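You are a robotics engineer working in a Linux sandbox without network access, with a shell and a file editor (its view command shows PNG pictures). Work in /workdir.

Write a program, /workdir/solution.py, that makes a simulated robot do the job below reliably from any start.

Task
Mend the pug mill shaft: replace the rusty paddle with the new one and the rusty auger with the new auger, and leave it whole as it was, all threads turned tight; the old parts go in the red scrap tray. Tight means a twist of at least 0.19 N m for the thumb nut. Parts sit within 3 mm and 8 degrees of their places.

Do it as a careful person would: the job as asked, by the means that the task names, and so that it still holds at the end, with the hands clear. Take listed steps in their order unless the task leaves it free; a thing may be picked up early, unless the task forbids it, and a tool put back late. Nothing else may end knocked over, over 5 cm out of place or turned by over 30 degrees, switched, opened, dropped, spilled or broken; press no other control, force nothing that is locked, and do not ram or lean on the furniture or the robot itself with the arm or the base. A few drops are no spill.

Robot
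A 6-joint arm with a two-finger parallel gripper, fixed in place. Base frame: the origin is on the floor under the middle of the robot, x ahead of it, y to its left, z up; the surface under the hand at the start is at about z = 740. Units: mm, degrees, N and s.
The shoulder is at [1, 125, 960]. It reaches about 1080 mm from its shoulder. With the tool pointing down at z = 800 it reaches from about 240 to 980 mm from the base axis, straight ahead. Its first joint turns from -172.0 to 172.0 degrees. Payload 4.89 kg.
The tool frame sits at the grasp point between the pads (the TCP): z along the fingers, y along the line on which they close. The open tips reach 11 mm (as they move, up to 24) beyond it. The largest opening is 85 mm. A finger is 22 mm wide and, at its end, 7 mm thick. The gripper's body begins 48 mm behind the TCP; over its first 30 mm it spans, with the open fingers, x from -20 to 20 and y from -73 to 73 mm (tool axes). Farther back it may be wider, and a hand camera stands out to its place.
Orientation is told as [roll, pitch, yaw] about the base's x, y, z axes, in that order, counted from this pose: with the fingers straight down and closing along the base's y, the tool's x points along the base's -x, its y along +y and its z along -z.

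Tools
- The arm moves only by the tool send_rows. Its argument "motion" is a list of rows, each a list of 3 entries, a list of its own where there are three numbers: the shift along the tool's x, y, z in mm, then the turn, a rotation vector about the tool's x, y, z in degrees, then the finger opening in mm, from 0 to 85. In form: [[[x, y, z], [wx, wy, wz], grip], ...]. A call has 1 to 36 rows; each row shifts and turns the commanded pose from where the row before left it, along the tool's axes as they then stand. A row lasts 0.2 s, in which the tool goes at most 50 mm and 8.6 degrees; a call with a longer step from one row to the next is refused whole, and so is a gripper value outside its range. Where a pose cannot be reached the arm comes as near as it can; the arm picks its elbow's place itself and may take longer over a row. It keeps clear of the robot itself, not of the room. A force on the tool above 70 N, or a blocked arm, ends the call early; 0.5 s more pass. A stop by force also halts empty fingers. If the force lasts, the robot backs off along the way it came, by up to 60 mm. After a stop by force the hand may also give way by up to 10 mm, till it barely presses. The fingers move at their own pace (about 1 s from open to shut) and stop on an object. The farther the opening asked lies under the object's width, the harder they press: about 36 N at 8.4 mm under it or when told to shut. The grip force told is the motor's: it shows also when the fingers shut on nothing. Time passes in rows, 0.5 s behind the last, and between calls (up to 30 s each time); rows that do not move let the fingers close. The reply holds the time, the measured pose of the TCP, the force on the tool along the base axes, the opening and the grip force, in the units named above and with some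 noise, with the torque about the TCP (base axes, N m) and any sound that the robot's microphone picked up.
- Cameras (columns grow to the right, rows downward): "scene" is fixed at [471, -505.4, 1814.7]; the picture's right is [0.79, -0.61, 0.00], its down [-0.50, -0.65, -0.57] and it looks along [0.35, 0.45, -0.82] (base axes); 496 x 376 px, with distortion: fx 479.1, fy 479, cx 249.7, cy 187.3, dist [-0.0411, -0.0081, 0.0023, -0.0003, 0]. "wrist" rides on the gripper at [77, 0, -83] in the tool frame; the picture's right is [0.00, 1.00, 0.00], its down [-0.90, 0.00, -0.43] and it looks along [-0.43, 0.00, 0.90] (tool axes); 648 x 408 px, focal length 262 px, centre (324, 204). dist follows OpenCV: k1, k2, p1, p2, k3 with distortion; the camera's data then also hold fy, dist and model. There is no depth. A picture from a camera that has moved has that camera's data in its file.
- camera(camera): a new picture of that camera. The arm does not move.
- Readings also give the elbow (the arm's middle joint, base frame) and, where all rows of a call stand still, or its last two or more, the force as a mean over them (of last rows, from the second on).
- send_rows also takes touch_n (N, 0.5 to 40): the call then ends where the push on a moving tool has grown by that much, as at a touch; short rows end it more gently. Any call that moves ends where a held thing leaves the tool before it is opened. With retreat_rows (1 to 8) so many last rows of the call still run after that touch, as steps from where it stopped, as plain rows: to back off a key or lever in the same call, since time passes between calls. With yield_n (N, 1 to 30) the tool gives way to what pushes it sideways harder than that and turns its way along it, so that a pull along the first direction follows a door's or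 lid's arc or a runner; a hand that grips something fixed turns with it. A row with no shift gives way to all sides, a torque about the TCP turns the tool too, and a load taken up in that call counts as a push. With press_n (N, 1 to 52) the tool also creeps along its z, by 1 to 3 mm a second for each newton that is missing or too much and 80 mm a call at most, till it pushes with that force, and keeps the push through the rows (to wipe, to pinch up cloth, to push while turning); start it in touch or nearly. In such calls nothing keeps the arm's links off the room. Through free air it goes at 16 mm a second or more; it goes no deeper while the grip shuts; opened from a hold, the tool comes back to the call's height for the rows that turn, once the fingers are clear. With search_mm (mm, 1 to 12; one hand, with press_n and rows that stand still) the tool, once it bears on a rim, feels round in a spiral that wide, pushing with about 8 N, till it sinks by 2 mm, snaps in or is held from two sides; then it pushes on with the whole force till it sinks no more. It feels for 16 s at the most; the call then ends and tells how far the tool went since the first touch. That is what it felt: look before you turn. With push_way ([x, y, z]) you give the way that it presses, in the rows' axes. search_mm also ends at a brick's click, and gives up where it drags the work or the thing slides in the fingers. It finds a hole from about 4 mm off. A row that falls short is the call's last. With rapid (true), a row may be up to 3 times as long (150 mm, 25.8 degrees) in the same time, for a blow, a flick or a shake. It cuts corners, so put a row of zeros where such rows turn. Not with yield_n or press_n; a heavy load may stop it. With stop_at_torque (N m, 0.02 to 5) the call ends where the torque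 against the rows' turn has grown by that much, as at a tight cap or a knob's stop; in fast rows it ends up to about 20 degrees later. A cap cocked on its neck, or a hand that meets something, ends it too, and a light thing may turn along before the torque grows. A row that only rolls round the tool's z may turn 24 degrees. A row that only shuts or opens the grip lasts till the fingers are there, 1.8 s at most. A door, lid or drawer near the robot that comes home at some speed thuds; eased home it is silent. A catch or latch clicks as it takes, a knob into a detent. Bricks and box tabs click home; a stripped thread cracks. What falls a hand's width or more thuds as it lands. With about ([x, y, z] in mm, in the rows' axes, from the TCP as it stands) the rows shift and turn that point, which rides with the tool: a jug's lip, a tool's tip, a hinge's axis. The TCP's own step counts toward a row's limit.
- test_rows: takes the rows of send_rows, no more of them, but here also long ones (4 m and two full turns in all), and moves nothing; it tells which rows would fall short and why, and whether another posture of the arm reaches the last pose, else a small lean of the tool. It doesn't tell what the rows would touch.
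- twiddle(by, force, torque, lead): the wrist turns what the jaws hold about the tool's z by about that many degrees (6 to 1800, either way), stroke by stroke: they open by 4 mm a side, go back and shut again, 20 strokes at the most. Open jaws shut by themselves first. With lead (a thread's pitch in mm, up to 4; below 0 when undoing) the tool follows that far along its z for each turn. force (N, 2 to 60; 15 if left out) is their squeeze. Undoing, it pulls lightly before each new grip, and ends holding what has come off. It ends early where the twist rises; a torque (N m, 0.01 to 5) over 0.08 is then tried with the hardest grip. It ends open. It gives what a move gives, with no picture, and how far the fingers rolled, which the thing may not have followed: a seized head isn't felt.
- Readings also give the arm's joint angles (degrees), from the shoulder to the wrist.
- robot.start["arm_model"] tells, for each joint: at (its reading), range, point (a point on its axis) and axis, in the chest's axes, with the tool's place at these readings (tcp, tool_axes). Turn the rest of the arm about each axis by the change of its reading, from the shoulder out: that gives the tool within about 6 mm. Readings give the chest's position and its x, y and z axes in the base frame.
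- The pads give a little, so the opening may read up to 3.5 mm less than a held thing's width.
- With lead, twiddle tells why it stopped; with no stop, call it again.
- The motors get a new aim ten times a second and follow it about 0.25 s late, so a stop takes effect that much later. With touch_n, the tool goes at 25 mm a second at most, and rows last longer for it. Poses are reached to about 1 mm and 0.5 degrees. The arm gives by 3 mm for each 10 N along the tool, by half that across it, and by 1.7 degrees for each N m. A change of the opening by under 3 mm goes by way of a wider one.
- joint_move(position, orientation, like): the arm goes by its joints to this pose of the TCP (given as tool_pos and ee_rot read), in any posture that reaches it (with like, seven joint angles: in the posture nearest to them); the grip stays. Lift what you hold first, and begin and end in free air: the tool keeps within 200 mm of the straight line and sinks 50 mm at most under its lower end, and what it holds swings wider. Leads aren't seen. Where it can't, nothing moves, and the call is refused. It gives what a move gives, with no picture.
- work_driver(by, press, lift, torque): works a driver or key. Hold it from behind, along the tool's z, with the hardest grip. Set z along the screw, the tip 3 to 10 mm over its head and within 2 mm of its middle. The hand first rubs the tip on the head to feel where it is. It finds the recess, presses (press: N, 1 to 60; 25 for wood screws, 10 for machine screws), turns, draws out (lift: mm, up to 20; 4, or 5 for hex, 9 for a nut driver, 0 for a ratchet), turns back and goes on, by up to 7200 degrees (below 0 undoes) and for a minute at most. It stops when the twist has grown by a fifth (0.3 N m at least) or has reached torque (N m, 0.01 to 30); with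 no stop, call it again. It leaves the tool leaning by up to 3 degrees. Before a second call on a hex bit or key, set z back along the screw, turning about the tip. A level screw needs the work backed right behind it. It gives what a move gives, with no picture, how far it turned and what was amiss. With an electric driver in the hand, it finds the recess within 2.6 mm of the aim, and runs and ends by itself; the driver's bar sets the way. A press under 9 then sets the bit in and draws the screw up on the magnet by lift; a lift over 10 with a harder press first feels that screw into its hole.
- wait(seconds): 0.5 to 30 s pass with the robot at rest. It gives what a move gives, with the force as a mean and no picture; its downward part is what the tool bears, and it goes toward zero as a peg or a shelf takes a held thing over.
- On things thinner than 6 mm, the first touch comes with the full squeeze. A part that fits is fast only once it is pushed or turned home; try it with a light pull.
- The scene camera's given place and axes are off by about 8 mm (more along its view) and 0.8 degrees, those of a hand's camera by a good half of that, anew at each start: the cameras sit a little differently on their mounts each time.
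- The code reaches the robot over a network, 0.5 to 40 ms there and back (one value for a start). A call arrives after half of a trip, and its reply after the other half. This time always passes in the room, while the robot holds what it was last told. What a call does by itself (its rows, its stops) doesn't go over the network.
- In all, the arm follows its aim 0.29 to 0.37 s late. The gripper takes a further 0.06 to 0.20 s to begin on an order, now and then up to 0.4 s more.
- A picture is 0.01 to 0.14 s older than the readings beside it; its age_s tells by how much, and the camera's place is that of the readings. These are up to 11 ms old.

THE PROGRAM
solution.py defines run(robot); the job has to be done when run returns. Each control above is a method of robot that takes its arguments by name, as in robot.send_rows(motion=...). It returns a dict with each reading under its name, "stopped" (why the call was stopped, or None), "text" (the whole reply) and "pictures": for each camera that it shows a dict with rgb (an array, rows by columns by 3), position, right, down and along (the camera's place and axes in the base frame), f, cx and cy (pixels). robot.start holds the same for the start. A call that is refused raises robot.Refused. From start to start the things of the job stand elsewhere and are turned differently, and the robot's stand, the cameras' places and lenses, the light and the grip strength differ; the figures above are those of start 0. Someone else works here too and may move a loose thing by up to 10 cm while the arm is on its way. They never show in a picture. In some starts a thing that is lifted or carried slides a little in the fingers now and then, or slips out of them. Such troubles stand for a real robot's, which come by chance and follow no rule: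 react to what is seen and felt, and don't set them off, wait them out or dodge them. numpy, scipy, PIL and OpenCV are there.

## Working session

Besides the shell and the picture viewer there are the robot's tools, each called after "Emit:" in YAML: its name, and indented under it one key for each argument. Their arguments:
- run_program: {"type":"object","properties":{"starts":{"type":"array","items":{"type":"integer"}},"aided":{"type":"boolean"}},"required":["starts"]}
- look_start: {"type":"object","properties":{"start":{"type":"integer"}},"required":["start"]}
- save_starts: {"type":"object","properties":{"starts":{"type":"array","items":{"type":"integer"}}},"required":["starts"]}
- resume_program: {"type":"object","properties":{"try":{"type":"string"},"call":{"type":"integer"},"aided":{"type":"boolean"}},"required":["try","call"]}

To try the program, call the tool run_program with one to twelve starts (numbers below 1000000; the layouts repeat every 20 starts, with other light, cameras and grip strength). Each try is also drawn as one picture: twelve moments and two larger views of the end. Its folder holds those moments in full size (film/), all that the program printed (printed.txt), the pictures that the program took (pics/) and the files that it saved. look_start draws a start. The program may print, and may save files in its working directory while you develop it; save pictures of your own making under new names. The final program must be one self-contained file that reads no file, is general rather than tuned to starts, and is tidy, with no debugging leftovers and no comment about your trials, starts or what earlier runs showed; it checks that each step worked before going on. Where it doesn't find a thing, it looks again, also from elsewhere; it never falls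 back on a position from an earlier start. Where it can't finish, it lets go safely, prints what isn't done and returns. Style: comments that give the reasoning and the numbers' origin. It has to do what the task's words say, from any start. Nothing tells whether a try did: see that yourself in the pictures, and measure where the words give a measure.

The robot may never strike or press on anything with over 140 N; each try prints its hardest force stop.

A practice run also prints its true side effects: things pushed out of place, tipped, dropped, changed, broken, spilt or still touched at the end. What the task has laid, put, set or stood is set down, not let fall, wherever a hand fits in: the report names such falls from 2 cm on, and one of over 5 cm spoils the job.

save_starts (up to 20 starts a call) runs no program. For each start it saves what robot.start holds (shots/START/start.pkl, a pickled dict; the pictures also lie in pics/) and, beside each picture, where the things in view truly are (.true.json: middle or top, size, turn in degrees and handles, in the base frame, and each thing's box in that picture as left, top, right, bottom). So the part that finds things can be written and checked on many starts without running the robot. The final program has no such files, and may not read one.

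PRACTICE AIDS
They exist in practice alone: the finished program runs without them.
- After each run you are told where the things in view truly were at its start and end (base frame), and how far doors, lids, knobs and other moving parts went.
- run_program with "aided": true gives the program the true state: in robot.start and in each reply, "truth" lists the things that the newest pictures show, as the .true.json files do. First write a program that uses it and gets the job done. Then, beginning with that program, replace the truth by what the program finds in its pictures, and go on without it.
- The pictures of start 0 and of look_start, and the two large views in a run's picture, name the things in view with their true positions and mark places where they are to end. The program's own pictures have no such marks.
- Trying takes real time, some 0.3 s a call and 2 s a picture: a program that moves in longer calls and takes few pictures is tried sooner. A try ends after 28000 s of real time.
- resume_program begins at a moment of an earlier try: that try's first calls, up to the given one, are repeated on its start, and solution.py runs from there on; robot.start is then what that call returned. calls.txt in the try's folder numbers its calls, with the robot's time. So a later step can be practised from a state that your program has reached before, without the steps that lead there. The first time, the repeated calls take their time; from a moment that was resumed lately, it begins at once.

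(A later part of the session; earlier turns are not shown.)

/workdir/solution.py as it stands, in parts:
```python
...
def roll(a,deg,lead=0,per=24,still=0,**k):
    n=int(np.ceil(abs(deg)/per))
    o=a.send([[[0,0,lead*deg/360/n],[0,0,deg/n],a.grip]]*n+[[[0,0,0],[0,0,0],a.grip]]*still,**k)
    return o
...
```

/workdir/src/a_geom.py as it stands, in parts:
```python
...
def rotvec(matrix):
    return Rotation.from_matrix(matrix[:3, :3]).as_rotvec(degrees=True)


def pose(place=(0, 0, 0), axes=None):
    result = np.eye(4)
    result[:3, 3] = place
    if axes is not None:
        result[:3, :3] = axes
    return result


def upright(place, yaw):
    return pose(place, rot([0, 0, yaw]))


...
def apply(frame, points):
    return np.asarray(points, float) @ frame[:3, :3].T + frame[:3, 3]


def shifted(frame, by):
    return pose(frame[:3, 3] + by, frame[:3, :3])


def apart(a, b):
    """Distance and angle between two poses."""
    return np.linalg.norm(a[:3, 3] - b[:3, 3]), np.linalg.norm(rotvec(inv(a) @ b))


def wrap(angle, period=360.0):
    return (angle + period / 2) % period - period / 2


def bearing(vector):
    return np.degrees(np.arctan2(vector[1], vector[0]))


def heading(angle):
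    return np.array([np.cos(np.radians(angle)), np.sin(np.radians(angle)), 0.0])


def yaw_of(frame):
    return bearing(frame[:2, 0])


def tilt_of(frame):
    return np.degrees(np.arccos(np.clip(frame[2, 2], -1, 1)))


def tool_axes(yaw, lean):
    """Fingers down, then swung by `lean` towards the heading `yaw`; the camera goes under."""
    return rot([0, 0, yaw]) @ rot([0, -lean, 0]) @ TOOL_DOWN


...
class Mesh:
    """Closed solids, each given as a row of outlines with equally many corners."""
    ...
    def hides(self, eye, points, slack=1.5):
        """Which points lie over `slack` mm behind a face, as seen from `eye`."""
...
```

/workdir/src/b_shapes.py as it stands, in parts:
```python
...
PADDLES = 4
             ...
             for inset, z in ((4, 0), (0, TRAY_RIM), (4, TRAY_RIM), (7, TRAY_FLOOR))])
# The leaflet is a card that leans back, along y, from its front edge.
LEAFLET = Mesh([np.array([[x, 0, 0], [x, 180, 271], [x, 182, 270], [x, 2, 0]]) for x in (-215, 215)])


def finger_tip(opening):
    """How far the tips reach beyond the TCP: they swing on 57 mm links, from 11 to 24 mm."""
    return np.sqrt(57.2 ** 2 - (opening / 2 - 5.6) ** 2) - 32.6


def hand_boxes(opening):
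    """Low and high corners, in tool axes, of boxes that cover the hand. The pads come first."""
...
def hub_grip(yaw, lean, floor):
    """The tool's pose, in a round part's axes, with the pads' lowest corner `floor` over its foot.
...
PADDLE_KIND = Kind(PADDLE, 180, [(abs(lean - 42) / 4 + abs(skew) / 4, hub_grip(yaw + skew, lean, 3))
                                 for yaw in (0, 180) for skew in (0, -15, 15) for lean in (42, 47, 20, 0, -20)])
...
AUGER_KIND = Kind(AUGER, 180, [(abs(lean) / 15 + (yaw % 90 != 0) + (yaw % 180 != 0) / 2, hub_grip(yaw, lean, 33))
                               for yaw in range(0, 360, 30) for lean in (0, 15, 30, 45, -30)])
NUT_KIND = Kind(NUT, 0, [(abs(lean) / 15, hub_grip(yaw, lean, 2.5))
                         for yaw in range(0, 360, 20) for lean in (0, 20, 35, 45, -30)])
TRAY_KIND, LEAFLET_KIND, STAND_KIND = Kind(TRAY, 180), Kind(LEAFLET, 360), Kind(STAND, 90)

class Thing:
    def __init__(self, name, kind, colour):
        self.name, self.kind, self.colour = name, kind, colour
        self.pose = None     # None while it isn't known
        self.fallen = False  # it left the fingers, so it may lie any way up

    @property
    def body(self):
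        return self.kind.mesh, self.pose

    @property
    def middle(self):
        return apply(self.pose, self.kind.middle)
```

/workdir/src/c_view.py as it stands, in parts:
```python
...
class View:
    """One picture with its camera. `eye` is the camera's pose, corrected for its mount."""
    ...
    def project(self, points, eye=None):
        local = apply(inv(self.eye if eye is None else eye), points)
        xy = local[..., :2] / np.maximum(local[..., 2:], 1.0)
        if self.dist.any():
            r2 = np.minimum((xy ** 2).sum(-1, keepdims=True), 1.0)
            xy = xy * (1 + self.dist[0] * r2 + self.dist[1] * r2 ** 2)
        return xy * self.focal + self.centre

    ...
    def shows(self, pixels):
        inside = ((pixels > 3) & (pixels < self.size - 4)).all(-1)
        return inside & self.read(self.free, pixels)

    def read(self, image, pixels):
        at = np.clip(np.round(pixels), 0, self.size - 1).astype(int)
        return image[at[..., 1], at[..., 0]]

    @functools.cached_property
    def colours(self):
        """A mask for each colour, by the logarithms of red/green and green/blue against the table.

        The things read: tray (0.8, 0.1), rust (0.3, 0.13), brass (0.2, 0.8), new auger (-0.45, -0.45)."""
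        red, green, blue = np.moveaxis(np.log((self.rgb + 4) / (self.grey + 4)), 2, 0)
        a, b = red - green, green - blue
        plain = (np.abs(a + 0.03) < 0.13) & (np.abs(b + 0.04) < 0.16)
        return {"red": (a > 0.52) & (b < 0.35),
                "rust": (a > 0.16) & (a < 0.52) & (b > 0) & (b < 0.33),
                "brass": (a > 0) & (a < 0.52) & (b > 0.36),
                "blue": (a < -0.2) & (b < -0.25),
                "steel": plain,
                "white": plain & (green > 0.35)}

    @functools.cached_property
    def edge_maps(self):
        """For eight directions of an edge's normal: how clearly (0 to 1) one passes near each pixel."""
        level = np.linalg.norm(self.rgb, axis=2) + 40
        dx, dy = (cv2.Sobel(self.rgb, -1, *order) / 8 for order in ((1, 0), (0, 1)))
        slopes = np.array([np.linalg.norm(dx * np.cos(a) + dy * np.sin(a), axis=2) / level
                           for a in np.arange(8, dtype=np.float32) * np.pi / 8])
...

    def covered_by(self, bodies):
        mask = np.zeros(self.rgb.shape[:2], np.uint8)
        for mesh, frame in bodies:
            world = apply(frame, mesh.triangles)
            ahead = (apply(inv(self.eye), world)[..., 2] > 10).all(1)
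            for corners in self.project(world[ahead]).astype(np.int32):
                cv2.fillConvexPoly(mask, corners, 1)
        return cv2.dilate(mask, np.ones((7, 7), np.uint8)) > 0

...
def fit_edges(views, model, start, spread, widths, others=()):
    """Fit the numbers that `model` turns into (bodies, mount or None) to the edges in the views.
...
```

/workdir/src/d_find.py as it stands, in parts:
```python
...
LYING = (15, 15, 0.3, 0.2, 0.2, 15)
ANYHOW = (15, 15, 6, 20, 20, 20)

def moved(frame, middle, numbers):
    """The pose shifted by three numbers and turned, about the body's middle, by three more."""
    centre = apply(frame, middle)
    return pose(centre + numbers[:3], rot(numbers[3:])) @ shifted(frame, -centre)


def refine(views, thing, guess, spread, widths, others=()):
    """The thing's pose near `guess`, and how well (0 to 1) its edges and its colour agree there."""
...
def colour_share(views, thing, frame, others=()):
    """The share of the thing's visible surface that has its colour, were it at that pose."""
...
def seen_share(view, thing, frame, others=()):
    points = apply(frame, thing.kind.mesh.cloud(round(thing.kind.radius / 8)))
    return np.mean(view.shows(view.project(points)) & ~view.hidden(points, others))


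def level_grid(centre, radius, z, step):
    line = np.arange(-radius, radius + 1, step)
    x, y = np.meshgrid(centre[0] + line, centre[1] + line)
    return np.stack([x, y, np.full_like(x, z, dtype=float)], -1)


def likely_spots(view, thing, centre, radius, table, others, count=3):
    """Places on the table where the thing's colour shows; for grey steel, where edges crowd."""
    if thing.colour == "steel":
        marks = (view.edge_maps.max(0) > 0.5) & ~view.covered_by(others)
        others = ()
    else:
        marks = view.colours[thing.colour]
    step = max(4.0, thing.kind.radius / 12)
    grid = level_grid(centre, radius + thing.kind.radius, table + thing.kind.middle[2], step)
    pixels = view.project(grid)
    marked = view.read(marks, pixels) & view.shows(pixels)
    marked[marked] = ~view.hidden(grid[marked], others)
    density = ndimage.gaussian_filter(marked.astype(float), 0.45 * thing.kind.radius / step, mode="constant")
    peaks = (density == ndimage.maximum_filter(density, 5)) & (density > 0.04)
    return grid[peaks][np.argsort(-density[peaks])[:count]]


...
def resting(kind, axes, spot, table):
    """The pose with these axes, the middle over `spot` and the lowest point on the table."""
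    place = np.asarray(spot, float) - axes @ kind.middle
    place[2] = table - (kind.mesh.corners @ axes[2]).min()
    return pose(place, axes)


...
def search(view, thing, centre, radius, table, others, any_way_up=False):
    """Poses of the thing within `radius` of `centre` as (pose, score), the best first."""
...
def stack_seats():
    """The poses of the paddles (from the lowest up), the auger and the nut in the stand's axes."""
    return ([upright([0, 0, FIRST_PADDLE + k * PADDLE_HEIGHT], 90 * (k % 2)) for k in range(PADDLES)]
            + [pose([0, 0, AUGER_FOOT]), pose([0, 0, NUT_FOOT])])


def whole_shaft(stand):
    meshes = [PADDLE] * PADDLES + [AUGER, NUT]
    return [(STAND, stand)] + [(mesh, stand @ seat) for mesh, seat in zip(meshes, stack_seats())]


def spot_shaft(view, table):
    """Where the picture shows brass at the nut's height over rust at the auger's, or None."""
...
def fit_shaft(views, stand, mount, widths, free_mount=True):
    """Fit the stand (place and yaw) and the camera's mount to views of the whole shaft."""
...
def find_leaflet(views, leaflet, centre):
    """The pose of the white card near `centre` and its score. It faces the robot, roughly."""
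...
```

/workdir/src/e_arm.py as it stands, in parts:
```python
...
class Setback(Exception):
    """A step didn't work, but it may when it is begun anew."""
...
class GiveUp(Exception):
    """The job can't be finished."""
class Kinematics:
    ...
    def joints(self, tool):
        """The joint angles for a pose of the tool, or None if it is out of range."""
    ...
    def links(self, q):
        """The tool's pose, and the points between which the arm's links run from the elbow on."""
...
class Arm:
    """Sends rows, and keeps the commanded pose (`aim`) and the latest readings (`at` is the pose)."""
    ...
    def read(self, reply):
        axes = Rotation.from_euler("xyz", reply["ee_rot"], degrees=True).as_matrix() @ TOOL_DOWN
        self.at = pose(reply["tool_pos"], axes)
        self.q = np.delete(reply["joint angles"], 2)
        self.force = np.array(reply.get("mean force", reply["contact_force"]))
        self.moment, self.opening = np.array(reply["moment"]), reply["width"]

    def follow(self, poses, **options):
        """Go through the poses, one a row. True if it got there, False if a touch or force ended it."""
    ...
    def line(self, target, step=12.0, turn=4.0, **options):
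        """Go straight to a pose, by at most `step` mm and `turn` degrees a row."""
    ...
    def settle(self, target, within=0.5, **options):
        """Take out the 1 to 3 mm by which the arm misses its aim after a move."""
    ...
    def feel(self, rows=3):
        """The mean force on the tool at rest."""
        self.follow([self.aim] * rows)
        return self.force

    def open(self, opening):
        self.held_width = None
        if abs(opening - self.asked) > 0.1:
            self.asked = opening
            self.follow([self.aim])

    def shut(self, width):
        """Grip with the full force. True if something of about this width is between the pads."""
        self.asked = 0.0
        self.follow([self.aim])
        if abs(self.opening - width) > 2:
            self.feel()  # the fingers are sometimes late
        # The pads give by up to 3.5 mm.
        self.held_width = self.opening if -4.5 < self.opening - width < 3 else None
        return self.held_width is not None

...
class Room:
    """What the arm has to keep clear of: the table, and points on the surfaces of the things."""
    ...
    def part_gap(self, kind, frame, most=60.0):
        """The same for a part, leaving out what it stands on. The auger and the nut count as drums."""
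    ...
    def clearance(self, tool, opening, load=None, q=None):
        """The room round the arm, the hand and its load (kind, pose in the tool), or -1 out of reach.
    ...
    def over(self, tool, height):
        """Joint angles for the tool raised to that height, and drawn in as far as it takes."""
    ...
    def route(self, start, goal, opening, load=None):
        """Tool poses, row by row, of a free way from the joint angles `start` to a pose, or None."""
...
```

View /tmp/m.png

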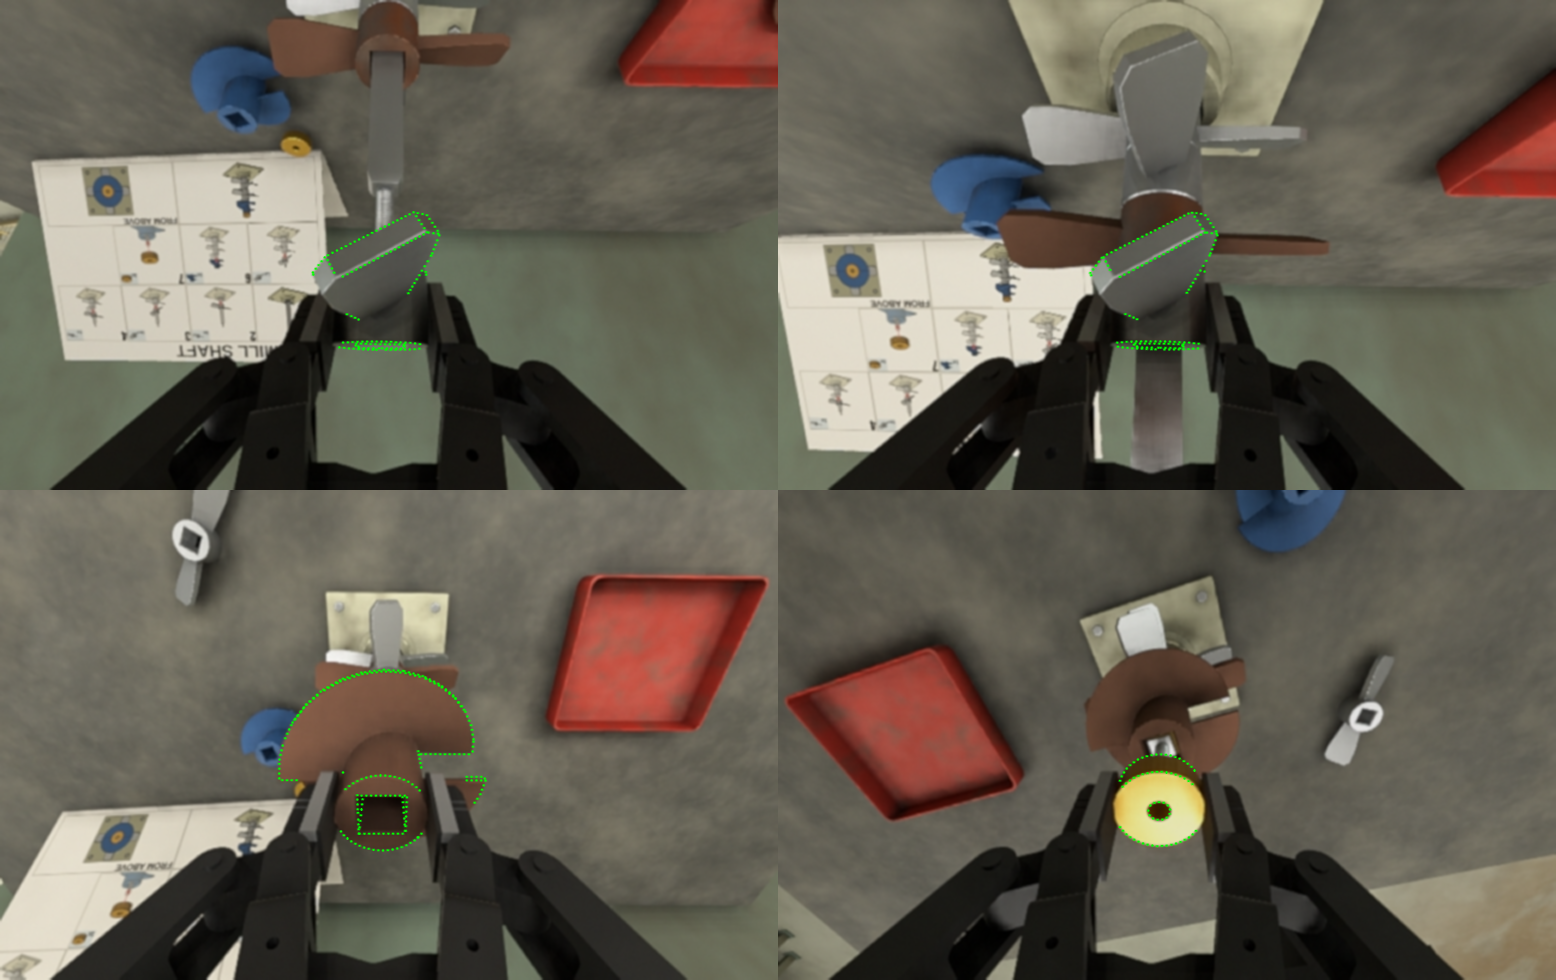

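```bash
cd /workdir && python - <<'EOF'
import re
p='src/b_shapes.py'; s=open(p).read()
s=s.replace('''# The leaflet is a card that leans back, along y, from its front edge.
LEAFLET = Mesh([np.array([[x, 0, 0], [x, 180, 271], [x, 182, 270], [x, 2, 0]]) for x in (-215, 215)])
''','''# The leaflet is a folded card: its face leans back, along y, from the front edge; its back is upright.
LEAFLET = Mesh(*([np.array([[x, foot, 0], [x, 180, 271], [x, 182, 270], [x, foot + 2, 0]]) for x in (-215, 215)]
                 for foot in (0, 186)))
''')
s=s[:s.index('class Thing:')]+'''class Thing:
    def __init__(self, name, kind, colour):
        self.name, self.kind, self.colour = name, kind, colour
        self.pose = None     # where it was last seen
        self.lost = True     # it isn't there any more, or it hasn't been seen yet
        self.fallen = False  # it may lie any way up

    def stands_at(self, frame):
        self.pose, self.lost, self.fallen = frame, False, False

    @property
    def middle(self):
        return apply(self.pose, self.kind.middle)
'''
open(p,'w').write(s)
p='src/c_view.py'; s=open(p).read()
s=s.replace('''        return {"red"''','''        glare = (green > 0.6) & (a > -0.12) & (b > 0.22)  # brass that mirrors a lamp is pale yellow
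        return {"red"''').replace('''"brass": (a > 0) & (a < 0.52) & (b > 0.36),''','''"brass": (a > 0) & (a < 0.52) & (b > 0.36) | glare,''')
open(p,'w').write(s)
p='src/e_arm.py'; s=open(p).read()
s=s.replace('''        self.asked = 0.0
''','''        self.asked = width - 14  # enough for the full force, but empty fingers don't close on the shaft
''')
open(p,'w').write(s)
EOF
cat > src/f_bench.py <<'EOF'


# ---------------------------------------------------------------------------------------------
# Looking about
# ---------------------------------------------------------------------------------------------

CAMERA, GAZE = np.array([77.0, 0.0, -83.0]), np.array([-0.43, 0.0, 0.90])  # in tool axes, from the task
STRAIGHT_DOWN = -25  # the lean at which the camera looks straight down
FINE = (3, 2, 1.3, 0.9)
WIDE = (8, 5) + FINE
# A shape scores 0.6 and more on the thing itself, and under 0.5 on a near miss or on clutter.
SURE, POSSIBLE = 0.52, 0.35


class Bench:
    """What is known of the things, and the looking that keeps it up to date."""

    def __init__(self, robot):
        self.robot, self.arm = robot, Arm(robot)
        self.table = 740.0  # as the task tells it; the survey measures it
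        self.mount, self.grey, self.plan_view = np.eye(4), None, None
        self.stand, self.leaflet = Thing("shaft", STAND_KIND, "steel"), Thing("leaflet", LEAFLET_KIND, "white")
        self.tray, self.nut = Thing("scrap tray", TRAY_KIND, "red"), Thing("thumb nut", NUT_KIND, "brass")
        self.new_paddle, self.new_auger = Thing("new paddle", PADDLE_KIND, "steel"), Thing("new auger", AUGER_KIND, "blue")
        self.old_paddle, self.old_auger = Thing("rusty paddle", PADDLE_KIND, "rust"), Thing("rusty auger", AUGER_KIND, "rust")
        self.good_paddles = [Thing("good paddle", PADDLE_KIND, "steel") for _ in range(PADDLES - 1)]
        self.movable = [self.tray, self.new_auger, self.old_auger, self.nut, self.old_paddle,
                        *self.good_paddles, self.new_paddle]
        self.stack = []                       # the parts on the shaft, from the lowest up
        self.held, self.in_hand = None, None  # the part in the fingers, and its pose in the tool

    def bodies(self, *but):
        return [(thing.kind.mesh, thing.pose) for thing in [self.stand, self.leaflet, *self.movable]
                if not thing.lost and thing is not self.held and thing not in but]

    def room(self, *but):
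        return Room(self.arm.kinematics, self.table, self.bodies(*but))

    def on_shaft(self, height):
        return self.stand.pose[:3, 3] + UP * height

    def way_to(self, goal):
        arm = self.arm
        start = arm.kinematics.joints(arm.aim)
        load = None if self.held is None else (self.held.kind, self.in_hand)
        return self.room().route(arm.q if start is None else start, goal, arm.opening, load)

    def travel(self, goal):
        rows = self.way_to(goal)
        if rows is None:
            raise Setback("there is no free way for the arm")
        if not self.arm.follow(rows):
            raise Setback("the arm met something on its way")

    def picture(self):
        self.arm.feel(1)  # a picture is up to 0.14 s older than its pose, so let the arm come to rest
        picture = self.robot.camera(camera="wrist")["pictures"]["wrist"]
        return View(picture, self.arm.at, self.arm.opening, self.mount, self.grey)

    def look_at(self, target, distance, lean=-10, turn=0, unlike=None, but=()):
        """A picture of a point from as near to this lean, and this turn from the outward heading, as
        the arm can get. With `unlike`, from a direction that differs from that view's by 35 degrees."""
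        room, bodies = self.room(), self.bodies(*but)
        ways = sorted(itertools.product(range(-165, 181, 15), range(-40, 51, 10), (1.0, 1.4)),
                      key=lambda w: abs(wrap(w[0] - turn)) / 3 + abs(w[1] - lean) + 100 * w[2])
        for yaw, tilt, farther in ways:
            axes = tool_axes(bearing(target) + yaw, tilt)
            eye = target - axes @ GAZE * distance * farther
            tool = pose(eye - axes @ CAMERA, axes)
            if unlike is not None and unlike.eye[:3, 2] @ axes @ GAZE > np.cos(np.radians(35)):
                continue
            if room.clearance(tool, self.arm.opening) < 30 or self.way_to(tool) is None:
                continue
            if not any(mesh.hides(apply(inv(f), eye), apply(inv(f), [target]))[0] for mesh, f in bodies):
                self.travel(tool)
                return self.picture()
        raise Setback("there is no place to look from")

    def overview(self, place, turn=0):
        """A picture of the table round a place. The hand stays 120 mm above the tallest thing."""
        axes = tool_axes(bearing(place) + turn, 0)
        tool = pose([*(place - 110 * heading(bearing(place) + turn))[:2], self.table + 390], axes)
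        q = self.room().over(tool, tool[2, 3])
        if q is None:
            return None
        self.travel(self.arm.kinematics.links(q)[0])
        return self.picture()

    def find_shaft(self):
        """Find the shaft roughly: where the start's pictures suggest it, else all round the robot."""
        start = self.robot.start["pictures"]
        hints = [spot_shaft(view, self.table)
                 for view in (View(start["scene"]), View(start["wrist"], self.arm.at, self.arm.opening))]
        sweep = [750 * heading(bearing(self.arm.at[:3, 3]) + a) for a in (0, 45, 90, 135, -45, -90, -135)]
        for place in [hint for hint in hints if hint is not None] + sweep:
            view = self.overview(place)
            spot = None if view is None else spot_shaft(view, self.table)
            if spot is not None and np.hypot(*(spot - place)[:2]) > 100:
                view = self.overview(spot)
                spot = None if view is None else spot_shaft(view, self.table)
            if spot is None:
                continue
            frame, _, score = max((fit_shaft([view], upright(spot, yaw), self.mount, WIDE[1:], free_mount=False)
                                   for yaw in range(0, 180, 15)), key=lambda fit: fit[2])
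            if score > SURE:
                self.stand.stands_at(frame)
                return view
        raise Setback("the shaft isn't to be seen")

    def stack_up(self, rusty):
        """Enter the parts of the whole shaft, with the rusty paddle at that place from below."""
        self.stack = [*self.good_paddles[:rusty], self.old_paddle, *self.good_paddles[rusty:], self.old_auger, self.nut]
        for thing, seat in zip(self.stack, stack_seats()):
            thing.stands_at(self.stand.pose @ seat)

    def survey(self):
        """Measure the shaft from all sides, which also tells how the camera sits, and find the rest."""
        self.arm.open(85.0)
        views = [self.find_shaft()]
        self.plan_view, self.grey = views[0], views[0].grey
        self.stack_up(0)
        scene = View(self.robot.start["pictures"]["scene"])
        frame, score = find_leaflet([scene, views[0]], self.leaflet, self.stand.pose[:3, 3])
        if score > 0.2:  # the two cameras disagree a little, which lowers the score
            self.leaflet.stands_at(frame)
        self.refresh(views[0])
        for turn, lean in ((-120, 15), (-45, 45), (45, 45), (120, 15)):
            views.append(self.look_at(self.on_shaft(150), 250, lean, turn, but=[self.stand, *self.stack]))
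        frame, self.mount, score = fit_shaft(views, self.stand.pose, self.mount, (10, 8, 6, 4, 3, 2, 1.5, 1, 0.8))
        if score < SURE:
            raise Setback("the pictures of the shaft don't agree")
        self.stand.pose, self.table = frame, frame[2, 3]
        whole = whole_shaft(frame)
        rust = [colour_share(views, self.old_paddle, whole[k][1], whole[:k] + whole[k + 1:])
                for k in range(1, PADDLES + 1)]
        if max(rust) < 0.5:
            raise Setback("no paddle looks rusty")
        self.stack_up(int(np.argmax(rust)))
        for thing in (self.leaflet, self.tray, self.new_auger, self.new_paddle):
            if not thing.lost:
                guess = shifted(thing.pose, UP * (self.table - thing.pose[2, 3]))
                thing.pose = refine(views, thing, guess, LYING, WIDE, self.bodies(thing))[0]

    def confirm(self, view, thing):
        """The pose of an upright thing at its last place or within a push of it (100 mm), or None."""
        others = self.bodies(thing)
        guesses = [thing.pose] + [thing.pose @ upright((0, 0, 0), 90)] * (thing is self.tray)  # nearly square
        found = [refine([view], thing, guess, LYING, FINE, others) for guess in guesses]
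        if found[0][1] < SURE + 0.1:
            found += search(view, thing, thing.middle, 130, thing.pose[2, 3], others)
        found = [f for f in found if f[1] > SURE and seen_share(view, thing, f[0], others) > 0.5]
        return max(found, key=lambda f: f[1])[0] if found else None

    def refresh(self, view):
        """Follow the loose things that this picture shows: someone may have moved them."""
        for thing in self.movable:
            if thing is self.held or thing in self.stack or thing.fallen:
                continue
            others = self.bodies(thing)
            if thing.pose is None:
                for frame, score in search(view, thing, self.on_shaft(0), 450, self.table, others)[:1]:
                    if score > SURE + 0.05:
                        thing.stands_at(frame)
            elif seen_share(view, thing, thing.pose, others) > 0.3 and view.steepness(thing.middle) > 25:
                frame = self.confirm(view, thing)
                if frame is not None:
                    thing.stands_at(frame)

    def bare(self, view, spot, radius):
        """Whether the picture shows plain table, and no thing or edge, all round a spot."""
        grid = level_grid(spot, radius, self.table, 6).reshape(-1, 3)
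        grid = grid[np.hypot(*(grid - spot)[:, :2].T) < radius]
        pixels = view.project(grid)
        return view.shows(pixels).mean() > 0.6 and view.read(view.busy, pixels[view.shows(pixels)]).mean() < 0.02

    def sightings(self, thing):
        """Places where the thing may be: its last one, then what pictures from all over suggest."""
        if not thing.lost:
            yield thing.pose
        thing.lost = True
        last = self.on_shaft(0) if thing.pose is None else thing.middle
        outward = bearing(self.on_shaft(0))
        stops = [(last, 0), None] + [(self.on_shaft(0) + 260 * heading(outward + a), turn)
                                     for a, turn in ((75, -60), (-75, 60), (180, 0))]
        tried = []
        for stop in stops:
            view = View(self.robot.camera(camera="scene")["pictures"]["scene"]) if stop is None else self.overview(*stop)
            if view is None:
                continue
            if stop is not None:
                self.refresh(view)
            for frame, score in search(view, thing, last, 700, self.table, self.bodies(thing), thing.fallen):
                if score > POSSIBLE and all(apart(frame, other)[0] > 50 for other in tried):
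                    tried.append(frame)
                    yield frame

    def inspect(self, thing, view):
        """The pose, any way up, from this close picture and one more; None if the thing isn't there."""
        others = self.bodies(thing)
        found = search(view, thing, thing.middle, 80, self.table, others, any_way_up=True)[:6]
        if not found or found[0][1] < POSSIBLE:
            return None
        thing.pose = found[0][0]
        second = self.look_at(thing.middle, 190 + thing.kind.radius, 30, unlike=view, but=[thing])
        guesses = [f[0] for f in found + search(second, thing, thing.middle, 30, self.table, others, True)[:6]]
        guesses += [moved(g, thing.kind.middle, np.r_[0, 0, 0, 180 * g[:3, 0]]) for g in guesses]
        frame, score = max((refine([view, second], thing, g, ANYHOW, WIDE[1:], others) for g in guesses),
                           key=lambda f: f[1])
        return frame if score > SURE else None

    def locate(self, thing):
        """Find a loose thing, wherever it has got to, and measure it from close by. Gives that view."""
        self.arm.open(85.0)
        for thing.pose in self.sightings(thing):
            thing.lost = False
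            view = self.look_at(thing.middle, 190 + thing.kind.radius, but=[thing])
            self.refresh(view)
            frame = None if thing.fallen else self.confirm(view, thing)
            if frame is None and thing is not self.tray:
                frame = self.inspect(thing, view)
            if frame is not None:
                if thing.kind is PADDLE_KIND and frame[2, 2] < 0:  # a paddle is the same either way up
                    frame = moved(frame, thing.kind.middle, np.r_[0, 0, 0, 180 * frame[:3, 0]])
                thing.pose, thing.fallen = frame, tilt_of(frame) > 8
                return view
            thing.lost = True
        thing.fallen = thing is not self.tray
        raise Setback(f"the {thing.name} isn't to be seen")

    def check_grip(self):
        """Measure the held part's pose in the tool: it may have slid."""
        thing, view = self.held, self.picture()
        tool = self.arm.at

        def placed(numbers):
            return tool @ moved(self.in_hand, apply(inv(self.in_hand), 15 * UP), numbers)

        def fit(start):
            # Between flat pads a part can slide along them and swing about their line, hardly else.
            return fit_edges([view], lambda n: ([(thing.kind.mesh, placed(n))], None),
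                             start, (5, 1, 5, 1.5, 10, 1.5), WIDE if np.any(start) else WIDE[1:])

        numbers, score = fit(np.zeros(6))
        if score < SURE + 0.05:
            starts = itertools.product((-5, 0, 5), [0], (-4, 0, 4, 8), [0], range(-24, 25, 8), [0])
            numbers, score = max(map(fit, starts), key=lambda f: f[1])
        if score > POSSIBLE:
            self.in_hand = inv(tool) @ placed(numbers)
        view.cover([(thing.kind.mesh, tool @ self.in_hand)])
        return view
EOF
python - <<'EOF'
p='/workdir/src/c_view.py'; s=open(p).read()
s=s.replace('''    def covered_by(self, bodies):''','''    @functools.cached_property
    def busy(self):
        return self.edge_maps.max(0) > 0.5

    def steepness(self, point):
        """The angle at which the camera looks down on a point."""
        ray = self.eye[:3, 3] - point
        return bearing([np.hypot(*ray[:2]), ray[2]])

    def cover(self, bodies):
        """Leave out the pixels of these bodies from now on."""
        self.free &= ~self.covered_by(bodies)

    def covered_by(self, bodies):''')
open(p,'w').write(s)
p='/workdir/src/d_find.py'; s=open(p).read()
s=s.replace("(view.edge_maps.max(0) > 0.5) & ~view","view.busy & ~view")
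open(p,'w').write(s)
EOF
```

```text
(no output)
```

```bash
cd /workdir && cat > src/g_job.py <<'EOF'


# ---------------------------------------------------------------------------------------------
# Choosing grips and places. A list of goals holds (cost, the part's pose), and depends on the grip.
# ---------------------------------------------------------------------------------------------

BACK = pose((0, 0, -70))  # the hand comes and goes along its z, from and to here
TAKE_GAP, LEAVE_GAP = 16, 8  # how much wider than the part the fingers are on the way in, and out


def grip_width(kind, grip):
    return kind.high[2] if abs(grip[2, 1]) > 0.7 else 2 * HUB


def level_enough(axes):
    """Whether the hand can be low over the table with these axes; the camera needs the most room."""
    return axes[2, 2] < -np.cos(np.radians(72)) and axes[2, 0] > -np.sin(np.radians(49))


def fallen_grips(kind, frame):
    """Grips for a part that lies on its side or upside down, with the closing line level."""
    if abs(frame[2, 2]) > 0.97:
        yaws = range(0, 360, 20)
    else:
        yaws = bearing(frame[2, :2]) + np.array([0, 180])
    heights = (10, 44, 48) if kind is AUGER_KIND else [kind.middle[2]]  # the auger: beside its flights
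    ways = [(tool_axes(yaw, lean), h) for yaw in yaws for lean in range(-180, 180, 5) for h in heights]
    if kind is PADDLE_KIND:  # on its side it offers only the hub's two faces
        ways += [(rot([0, 0, a]) @ rot([b, 0, 0]), heights[0]) for a in range(0, 360, 15) for b in (90, -90)]
    itself, grips = Room(None, None, [(kind.mesh, np.eye(4))], step=3), []
    for axes, height in ways:
        width = grip_width(kind, axes)
        # The tips reach 8 mm past the hub's middle; 3 mm on a face, since one of them will end underneath.
        depth = 8 if width == 2 * HUB else 3
        grip = pose(height * UP - axes[:, 2] * (finger_tip(width) - depth), axes)
        if level_enough(frame[:3, :3] @ axes) and all(
                itself.gap(grip, hand_boxes(width + more)) > 1.5 for more in (4, TAKE_GAP)):
            grips.append((0.0, grip))
    return grips


class Planner(Bench):
    def crowding(self, room, thing, frame, grip, gap):
        """A cost for how tight it is for the hand at a part's pose; infinite if it can't work there."""
        tool, width = frame @ grip, grip_width(thing.kind, grip)
        rise = UP * self.rise(frame)
        stops = [(tool, gap), (tool @ BACK, gap), (shifted(tool, rise), 0),
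                 (tool @ pose(BACK[:3, 3] / 3), gap), (shifted(tool, rise / 2), 0)]
        if any(room.kinematics.joints(stop) is None for stop, _ in stops):
            return np.inf
        least = 20.0
        for stop, more in stops:
            least = min(least, room.clearance(stop, width + more))
            if least < 1.5:
                return np.inf
        return 20 / least - 1

    def over_shaft(self, frame):
        return np.hypot(*(frame[:3, 3] - self.on_shaft(0))[:2]) < 12

    def rise(self, frame):
        """How far a part has to go straight up to be free: over the stud, or over the tray's rim."""
        return max(self.table + STUD_TOP + 14 - frame[2, 3], 0) if self.over_shaft(frame) else 45.0

    def choose(self, thing, grips, goals):
        """The cheapest (grip, goal) for which the hand has room, or None."""
        room, best, choice = self.room(thing), np.inf, None
        pairs = [(a + b, grip, goal) for a, grip in grips for b, goal in goals(thing, grip)]
        for cost, grip, goal in sorted(pairs, key=lambda pair: pair[0]):
            if cost > best - 0.2:
                break
            cost += self.crowding(room, thing, goal, grip, LEAVE_GAP)
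            if cost < best:
                best, choice = cost, (grip, goal)
        return choice

    def usable_grips(self, thing):
        room, kind = self.room(thing), thing.kind
        grips = []
        for cost, grip in kind.grips + (fallen_grips(kind, thing.pose) if thing.fallen else []):
            cost += self.crowding(room, thing, thing.pose, grip, TAKE_GAP)
            if cost < np.inf:
                grips.append((cost + np.abs(room.kinematics.joints(thing.pose @ grip) - self.arm.q).max() / 400, grip))
        return sorted(grips, key=lambda g: g[0])

    def seat_goals(self, thing, grip):
        """The next place on the shaft, in the turns that look alike."""
        seat = self.stand.pose @ stack_seats()[len(self.stack)]
        return [(self.twist(goal @ grip), goal) for goal in
                (seat @ upright((0, 0, 0), yaw) for yaw in range(0, 360, thing.kind.period or 30))]

    @staticmethod
    def twist(tool):
        """A small cost for turning the hand away from its easiest posture, the camera towards the robot."""
        return abs(wrap(bearing(tool[:3, 1]) - 90 - bearing(tool[:3, 3]))) / 180

    def tray_places(self, thing):
        """Poses in the tray. The first part goes into a corner at the side, which leaves the way along
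        the other diagonal free; the second goes as far from the first as it can."""
        room, kind, places = self.room(thing, self.tray), thing.kind, []
        first = not any(self.in_tray(other) for other in self.movable if other is not thing)
        aside = heading(bearing(self.tray.middle) + 90)
        for yaw in range(0, 360, 15 if kind is PADDLE_KIND else 30):
            # The floor ends 7 mm inside the rim; 5 mm more are left for error.
            play = TRAY_HALF - 12 - np.abs(kind.mesh.corners @ rot([0, 0, yaw]).T)[:, :2].max(0)
            for share in itertools.product((-1, 1) if kind is AUGER_KIND else (-1, -0.6, 0, 0.6, 1), repeat=2):
                frame = self.tray.pose @ upright([*(play * share), TRAY_FLOOR], yaw)
                gap = room.part_gap(kind, frame)
                if gap > 4:
                    worth = abs((frame[:3, 3] - self.tray.middle) @ aside) if first else min(gap, 30)
                    places.append((-worth / 20, frame))
        return lambda _, grip: [(cost + self.twist(frame @ grip), frame) for cost, frame in places]

    def in_tray(self, thing):
        if thing is self.tray or thing is self.held or thing.lost or self.tray.pose is None:
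            return False
        local = apply(inv(self.tray.pose), thing.middle)
        return (np.abs(local[:2]) < TRAY_HALF - 15).all() and local[2] < 50

    def free_spots(self, thing):
        """Bare places on the table near the shaft as (cost, spot): roomy ones at an easy reach first."""
        points, spots = self.room(thing).points[:, :2], []
        for radius, angle in itertools.product((170, 210, 250, 300), range(0, 360, 15)):
            spot = self.on_shaft(0) + radius * heading(angle)
            room = np.hypot(*(points - spot[:2]).T).min() - thing.kind.radius
            if room > 35 and self.bare(self.plan_view, spot, 90):
                spots.append((max(0, 100 - room) / 25 + abs(np.hypot(*spot[:2]) - 620) / 150 + radius / 200, spot))
        return sorted(spots, key=lambda s: s[0])

    def table_places(self, thing):
        """Upright poses on the table. A paddle should point at the robot, for the leaning grip."""
        places = [(cost + (thing.kind is PADDLE_KIND) * abs(wrap(turn, 180)) / 30, upright(spot, bearing(spot) + turn))
                  for cost, spot in self.free_spots(thing)[:10] for turn in range(0, 360, 30)]
        return lambda _, grip: [(cost + self.twist(frame @ grip), frame) for cost, frame in places]

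    def righting_places(self, thing):
        """Poses on the table, as nearly upright as the grip allows. Up to 35 degrees (the nut: 60)
        the part settles on its foot; from farther over it lies ready for a better grip."""
        spots = self.free_spots(thing)[:12:4]

        def goals(_, grip):
            hinge = grip[:3, 1] * [1, 1, 0] if abs(grip[2, 1]) < 0.7 else np.array([1.0, 0, 0])
            hinge /= np.linalg.norm(hinge)
            tilts = [t for t in sorted(range(-90, 91, 10), key=abs) if level_enough(rot(t * hinge) @ grip[:3, :3])]
            return [(cost + abs(t) / 4, resting(thing.kind, rot([0, 0, yaw]) @ rot(t * hinge), spot, self.table))
                    for t in tilts[:8] for yaw in range(0, 360, 45) for cost, spot in spots]

        return goals


# ---------------------------------------------------------------------------------------------
# Handling
# ---------------------------------------------------------------------------------------------

TIGHT = 0.32  # N m: the task asks for 0.19, a reading has 0.03 of noise, and the nut came with 0.35
STROKE = 328  # degrees: nearly all that the last joint can roll


class Job(Planner):
    def __init__(self, robot):
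        super().__init__(robot)
        self.engaged = False  # the fingers are round a part, so the hand can only leave along its z
        self.wanted = []      # the stack as it is to be
        self.nut_state = "fast"  # then "loose", and in the end "tight"

    @property
    def held_pose(self):
        return self.arm.at @ self.in_hand

    def reach(self, thing, grip, seen=None):
        """Put the open fingers round a part. One that lies loose gets a last look from 70 mm off."""
        arm, tool = self.arm, thing.pose @ grip
        self.travel(tool @ BACK)
        if seen is not None:
            view, others = self.picture(), self.bodies(thing)
            frame, _ = refine([seen, view], thing, thing.pose, ANYHOW if thing.fallen else SETTLED, FINE, others)
            again, score = refine([view], thing, frame, (1, 1, 1, 1, 1, 1), FINE[1:], others)
            if score < POSSIBLE + 0.05 or apart(again, thing.pose)[0] > 6:
                raise Setback(f"the {thing.name} has moved")
            if thing.kind is NUT_KIND or thing.fallen:
                frame = shifted(thing.pose, apply(frame, thing.kind.middle) - thing.middle)
            thing.pose, tool = frame, frame @ grip
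        arm.open(grip_width(thing.kind, grip) + TAKE_GAP)
        self.engaged = True
        if not arm.line(tool, step=5, touch_n=8):
            raise Setback(f"the fingers touched something on the way to the {thing.name}")
        arm.settle(tool)

    def grasp(self, thing, width=2 * HUB):
        if not self.arm.shut(width):
            raise Setback(f"the fingers didn't get the {thing.name}")

    def let_go(self):
        """Open a little, and draw the hand back along its z."""
        arm = self.arm
        if self.held is not None:
            self.held.pose, self.held = self.held_pose, None
        arm.open(max(arm.asked, (arm.held_width or 2 * HUB) + LEAVE_GAP))
        if self.engaged:
            self.engaged = False
            arm.line(arm.aim @ pose(BACK[:3, 3] * 0.3), step=7)
            arm.line(arm.aim @ pose(BACK[:3, 3] * 0.7), step=17)

    def give_way(self):
        """Move with what pushes the held part sideways. Gives that force."""
        arm = self.arm
        push = arm.feel() * [1, 1, 0]
        if np.linalg.norm(push) > 2.5:
            arm.line(shifted(arm.aim, push * min(1.5 * arm.SIDEWAYS_GIVE, 2.5 / np.linalg.norm(push))))
        return push

    def lift(self):
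        """Draw the held part straight up till it is free."""
        arm = self.arm
        top = arm.at[2, 3] + self.rise(self.held_pose)
        for _ in range(8):
            if arm.line(shifted(arm.aim, UP * (top - arm.aim[2, 3])), step=5, touch_n=20):
                self.engaged = False
                return
            self.give_way()
        raise Setback(f"the {self.held.name} doesn't come free")

    def take(self, thing):
        """The gripped part is the hand's from now on; lift it."""
        self.held, self.in_hand = thing, inv(self.arm.at) @ thing.pose
        if thing in self.stack:
            self.stack.remove(thing)
        self.lift()

    def pick_up(self, thing, places):
        """Pick a part up so that it can go to these places; failing that, so that it can go to the table."""
        seen = None if thing in self.stack else self.locate(thing)
        grips = self.usable_grips(thing)
        for where in [self.righting_places] if thing.fallen else [places, self.table_places]:
            choice = self.choose(thing, grips if thing.fallen else grips[:12], where(thing))
            if choice is not None:
                self.reach(thing, choice[0], seen)
                self.grasp(thing, grip_width(thing.kind, choice[0]))
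                self.take(thing)
                return where
        raise Setback(f"there is no way to grip the {thing.name}")

    def bring(self, places):
        """Carry the held part over one of these places, and see that both are still as they were."""
        thing = self.held
        for _ in range(4):
            choice = self.choose(thing, [(0, inv(self.in_hand))], places(thing))
            if choice is None:
                break
            grip, goal = choice
            self.travel(shifted(goal @ grip, UP * self.rise(goal)))
            before = {other: other.pose for other in self.movable}
            self.refresh(self.check_grip())
            calm = all(other.pose is frame or frame is not None and apart(other.pose, frame)[0] < 6
                       for other, frame in before.items())
            if calm and self.crowding(self.room(thing), thing, goal, inv(self.in_hand), LEAVE_GAP) < np.inf:
                return goal
        raise Setback(f"there is no room to put the {thing.name} down")

    def lower(self, goal, above, **options):
        """Go straight to where the held part is that far above its goal. False at a touch."""
        return self.arm.line(shifted(goal @ inv(self.in_hand), UP * above), **options)

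    def set_down(self, places):
        """Lower the held part till the table or the tray bears it, and let go."""
        thing, goal = self.held, self.bring(places)
        self.engaged = True
        if self.lower(goal, 5, step=5, touch_n=5):
            self.lower(goal, -8, step=1.5, touch_n=4)
        if not -6.5 < self.held_pose[2, 3] - goal[2, 3] < 7:
            self.lift()
            raise Setback(f"the {thing.name} didn't touch down where it should")
        self.let_go()
        thing.pose = shifted(thing.pose, UP * (goal[2, 3] - thing.pose[2, 3]))
        thing.fallen = tilt_of(goal) > 1
        if not thing.fallen:
            thing.pose = upright(thing.pose[:3, 3], yaw_of(thing.pose))

    def line_up(self, goal, height):
        """Hold the part exactly in line with its goal, with its foot at that height on the shaft."""
        tool = shifted(goal @ inv(self.in_hand), UP * (self.table + height - goal[2, 3]))
        arrived = self.arm.line(tool, step=5, touch_n=6)
        if arrived:
            self.arm.settle(tool)
        return arrived

    def slide_home(self, seat):
        """Slide a paddle or the auger down the square shaft, giving way where it binds."""
        arm = self.arm
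        if not (self.line_up(seat, STUD_TOP + 4) and self.line_up(seat, SQUARE_TOP + 9)):
            return False
        for _ in range(8):
            left = self.held_pose[2, 3] - seat[2, 3]
            arm.line(shifted(arm.aim, -UP * min(left + 3, 30)), step=4 if left > 27 else 2, touch_n=8)
            if self.held_pose[2, 3] - seat[2, 3] < 1.5:
                return True
            self.give_way()
        return False

    def slip_nut_on(self, seat):
        """Lower the nut over the stud's plain end, down to where the thread begins."""
        arm = self.arm
        self.line_up(seat, STUD_TOP + 3)
        arm.line(shifted(arm.aim, UP * (seat[2, 3] + THREAD_RUN - 2 - self.held_pose[2, 3])), step=1.5, touch_n=4)
        if self.held_pose[2, 3] - seat[2, 3] > THREAD_RUN + 3:
            arm.follow([arm.aim] * 5, press_n=8, search_mm=4, push_way=(-arm.aim[2, :3]).tolist())
            arm.aim = arm.at
        return self.held_pose[2, 3] - seat[2, 3] < THREAD_RUN + 3

    def put_on_shaft(self):
        thing = self.held
        for _ in range(3):
            seat = self.bring(self.shaft_places)
            self.engaged = True
            if self.slip_nut_on(seat) if thing is self.nut else self.slide_home(seat):
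                self.let_go()
                thing.stands_at(shifted(seat, UP * THREAD_RUN * (thing is self.nut)))
                self.stack.append(thing)
                return
            self.lift()
        raise Setback(f"the {thing.name} doesn't go on the shaft")

    def shaft_places(self, _):
        return self.seat_goals

    def move(self, thing, places):
        if thing is self.nut and self.nut_state != "loose":
            self.unscrew()
        else:
            places = self.pick_up(thing, places)
        if places == self.shaft_places:
            self.put_on_shaft()
        else:
            self.set_down(places)

    def reach_nut(self, way):
        """Come down on the nut with the wrist wound up for a stroke: `way` is 1 to tighten, -1 to undo."""
        grip = hub_grip(0, 0, 5)
        first = self.arm.kinematics.joints(pose(self.nut.pose[:3, 3]) @ hub_grip(bearing(self.nut.middle), 0, 5))[0]
        self.nut.pose = upright(self.nut.pose[:3, 3], first + way * STROKE / 2)
        self.reach(self.nut, grip)

    def wind_back(self, angle):
        self.arm.open(2 * HUB + 10)
        self.arm.roll(angle)

    def nut_holds(self):
        """Pull the gripped nut up by 3 mm. The thread answers with about 7 N; a free nut weighs 1.3 N."""
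        arm = self.arm
        start = arm.aim
        arm.line(shifted(start, UP * 3))
        holds = arm.feel()[2] < -3.5
        if not holds:
            arm.line(shifted(start, UP * 6))
            holds = arm.feel()[2] < -4.5
        arm.line(start, step=3)
        return holds

    def unscrew(self):
        arm, turns = self.arm, 0.0
        self.reach_nut(-1)
        while turns < 12:
            self.grasp(self.nut)
            arm.roll(-STROKE, THREAD_PITCH)
            turns += STROKE / 360
            self.nut.pose = shifted(self.nut.pose, UP * THREAD_PITCH * STROKE / 360)
            if self.nut.pose[2, 3] > self.table + NUT_FOOT + THREAD_RUN - 1 and not self.nut_holds():
                self.nut_state = "loose"
                self.take(self.nut)
                return
            self.wind_back(STROKE)
        raise GiveUp("the thumb nut doesn't come off")

    def tighten(self):
        arm, nut, caught = self.arm, self.nut, False
        self.reach_nut(1)
        for stroke in range(14):
            self.grasp(nut)
            start = arm.q[5]
            free = arm.roll(STROKE / 2 - start, THREAD_PITCH, stop_at_torque=0.14)
            sunk = THREAD_PITCH * (arm.q[5] - start) / 360
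            caught = caught or self.nut_holds()
            if caught:
                nut.pose, self.nut_state = shifted(nut.pose, -UP * sunk), "fast"
            elif stroke > 2:
                break
            if caught and not free and self.nip_up():
                self.nut_state = "tight"
                self.let_go()
                return
            self.wind_back(-STROKE / 2 - arm.q[5])
        raise Setback("the thumb nut doesn't get tight")

    def nip_up(self):
        """Turn on in small steps; true when two readings in a row show the nut tight."""
        arm, last = self.arm, 0.0
        for _ in range(25):
            if arm.q[5] > STROKE / 2:
                break
            arm.roll(3.0)
            twist = -arm.moment[2] * arm.at[2, 2]
            if min(twist, last) > TIGHT:
                return True
            last = twist
        return False

    def next_step(self):
        """Do the first thing that is still to be done; False when nothing is."""
        scrap = [thing for thing in (self.old_auger, self.old_paddle)
                 if thing not in self.stack and (thing.fallen or not self.in_tray(thing))]
        lost = [thing for thing in self.movable if thing.lost]
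        if self.held is not None:
            self.set_down(self.righting_places)
        elif self.engaged:
            self.let_go()
        elif not self.wanted:
            self.survey()
            swap = {self.old_paddle: self.new_paddle, self.old_auger: self.new_auger}
            self.wanted = [swap.get(thing, thing) for thing in self.stack]
        elif lost:
            self.locate(lost[0])
        elif scrap:
            self.move(scrap[0], self.tray_places)
        elif self.stack != self.wanted[:len(self.stack)]:
            top = self.stack[-1]
            self.move(top, self.table_places if top in self.wanted else self.tray_places)
        elif self.stack != self.wanted:
            self.move(self.wanted[len(self.stack)], self.shaft_places)
        elif self.nut_state != "tight":
            self.tighten()
        else:
            self.overview(self.on_shaft(0))
            return False
        return True

    def work(self):
        for _ in range(25):
            try:
                while self.next_step():
                    pass
                return
            except Setback as trouble:
                print("Setback:", trouble)
                if isinstance(trouble, Slipped) and self.held is not None:
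                    self.held.pose, self.held.lost, self.held.fallen = self.held_pose, True, True
                    self.held = None
        raise GiveUp("there were too many setbacks")


def run(robot):
    job = Job(robot)
    try:
        job.work()
        print("The shaft is mended.")
    except (GiveUp, robot.Refused) as reason:
        print("Not done:", reason)
EOF
python - <<'EOF'
p='/workdir/src/d_find.py'; s=open(p).read()
s=s.replace('''ANYHOW = (15''','''SETTLED = (5, 5, 1, 0.2, 0.2, 5)
ANYHOW = (15''')
open(p,'w').write(s)
EOF
cat > dev/wrap.py <<'EOF'

# ======================= development wrapper (not part of the final program) =======================
import pickle as _pk, time as _time, traceback as _tb
np.set_printoptions(precision=1, suppress=True, linewidth=220)
_LOG=open('log.txt','w')
def _log(*a):
    print(*a,file=_LOG); _LOG.flush()
_print=print
def _say(*a):
    _print(*a); _log(*a)
_STD=('t','tool_pos','ee_rot','contact_force','moment','width','grasp_force','joint angles','elbow','chest position','chest axes',"joints allow a turn about the tool's z of",'mean force','stopped')
class _Proxy:
    def __init__(s,r):
        s.r=r; s.start=r.start; s.Refused=r.Refused; s.n=0; s.truth=r.start.get('truth'); s.t=0; s.pics=0
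    def send_rows(s,motion,**k):
        o=s.r.send_rows(motion=motion,**k); s.n+=1; s.t=o['t']
        extra=[l[:160] for l in o['text'].split('\n') if l.split(':')[0] not in _STD]
        _log(f"    #{s.n} t{o['t']} rows{len(motion)}",k or '',o['tool_pos'],o['ee_rot'],'F',o.get('mean force',o['contact_force']),'M',o['moment'],'w',o['width'],o['grasp_force'],'q6',o['joint angles'][6],(o['stopped'] or '')[:100],extra or '')
        return o
    def camera(s,camera):
        o=s.r.camera(camera=camera); s.n+=1; s.pics+=1; s.truth=o.get('truth'); j=s.job
        d=dict(o['pictures'][camera]); d.update(tool=j.arm.at if camera=='wrist' else None,width=j.arm.opening,mount=j.mount,grey=j.grey,truth=s.truth,table=j.table,
            things=[(t.name,t.pose,t.lost,t.fallen) for t in [j.stand,j.leaflet,*j.movable]],held=j.held and j.movable.index(j.held),in_hand=j.in_hand,stack=[j.movable.index(t) for t in j.stack])
        _pk.dump(d,open(f'v{s.n:03d}.pkl','wb')); _log(f'    #{s.n} picture {camera}')
        return o
    def __getattr__(s,n): return getattr(s.r,n)
_NAMES={'new paddle':'paddle','good paddle':'paddle','new auger':'auger','scrap tray':'red scrap tray'}
def _err(j,thing,frame=None):
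    frame=thing.pose if frame is None else frame
    if frame is None: return f'{thing.name}: unknown'
    m=apply(frame,thing.kind.middle*[0,0,1]) if thing is not j.tray else frame[:3,3]+[0,0,4]
    txt=f'{thing.name}: {m} yaw {yaw_of(frame):.1f} tilt {tilt_of(frame):.1f}'
    c=[t for t in j.robot.truth or [] if t['name']==_NAMES.get(thing.name,thing.name)]
    if c:
        t=min(c,key=lambda t:np.linalg.norm(m-t.get('centre',t.get('top'))))
        txt+=f"  ERR {m-t.get('centre',t.get('top'))} yaw {wrap(yaw_of(frame)-t['yaw'],thing.kind.period or 1e-3):.1f} truetilt {t.get('tilt')}"
    return txt
def _trace(cls,name,after=None,loud=False):
    f=getattr(cls,name)
    def g(self,*a,**k):
        (_say if loud else _log)(f"[{self.robot.t:.0f}s #{self.robot.n}] {name}",*[getattr(x,'name',getattr(x,'__name__','')) for x in a])
        c=_time.process_time(); r=f(self,*a,**k); c=_time.process_time()-c
        if after: _log(f'  -> {name} cpu {c:.1f}',after(self,r,*a))
        return r
    setattr(cls,name,g)
_trace(Job,'survey',lambda j,r:f'stand {j.stand.pose[:3,3]} yaw {yaw_of(j.stand.pose):.2f} mount {j.mount[:3,3]} {rotvec(j.mount)} leaflet {j.leaflet.lost}\n     '+'\n     '.join(_err(j,t) for t in (j.old_paddle,j.tray,j.new_auger,j.new_paddle)),True)
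_trace(Job,'locate',lambda j,r,t:_err(j,t))
_trace(Job,'reach',lambda j,r,t,g,*a:_err(j,t)+f' lean {180-tilt_of(j.arm.at):.0f}')
_trace(Job,'choose',lambda j,r,*a:None if r is None else f'grip lean {180-tilt_of(r[0]):.0f} goal {r[1][:3,3]} yaw {yaw_of(r[1]):.0f} tilt {tilt_of(r[1]):.0f}')
for _n in ('move','tighten'): _trace(Job,_n,None,True)
for _n in ('lift','set_down','let_go','inspect','overview','unscrew'): _trace(Job,_n)
for _n in ('slide_home','slip_nut_on'): _trace(Job,_n,lambda j,r,s:f'{r} off {j.held_pose[:3,3]-s[:3,3]}')
for _n in ('nut_holds','nip_up'): _trace(Job,_n,lambda j,r:r)
_cg=Job.check_grip
def _check(j):
    b=j.in_hand; v=_cg(j); d=j.in_hand@inv(b)
    _log('  -> check_grip slid',apply(d,[0,0,15])-[0,0,15],rotvec(d),_err(j,j.held,j.held_pose)); return v
Job.check_grip=_check
_ns=Job.next_step
def _next(j):
    try: return _ns(j)
    except Setback as e:
        _log(f'!!! [{j.robot.t:.0f}s #{j.robot.n}] SETBACK',e); raise
Job.next_step=_next
_init=Job.__init__
def _i(j,r): _init(j,r); r.job=j
Job.__init__=_i
_run=run
def run(robot):
    p=_Proxy(robot)
    try: _run(p)
    except Exception: _say(_tb.format_exc())
    _say('end t',p.t,'calls',p.n,'pics',p.pics,'cpu',round(_time.process_time()))
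EOF
cat > build.sh <<'EOF'
#!/bin/bash
# usage: build.sh [extra dev files...]
cd /workdir; cat src/*.py "$@" > solution.py; python -c "import ast;ast.parse(open('solution.py').read())"; wc -l solution.py
EOF
chmod +x build.sh; ./build.sh dev/wrap.py; python -m pyflakes solution.py 2>&1 | head; df -h /workdir | tail -1
```

```text
1663 solution.py
python3.13: No module named pyflakes
/dev/vda        252G  1.5G   80G   2% /
```

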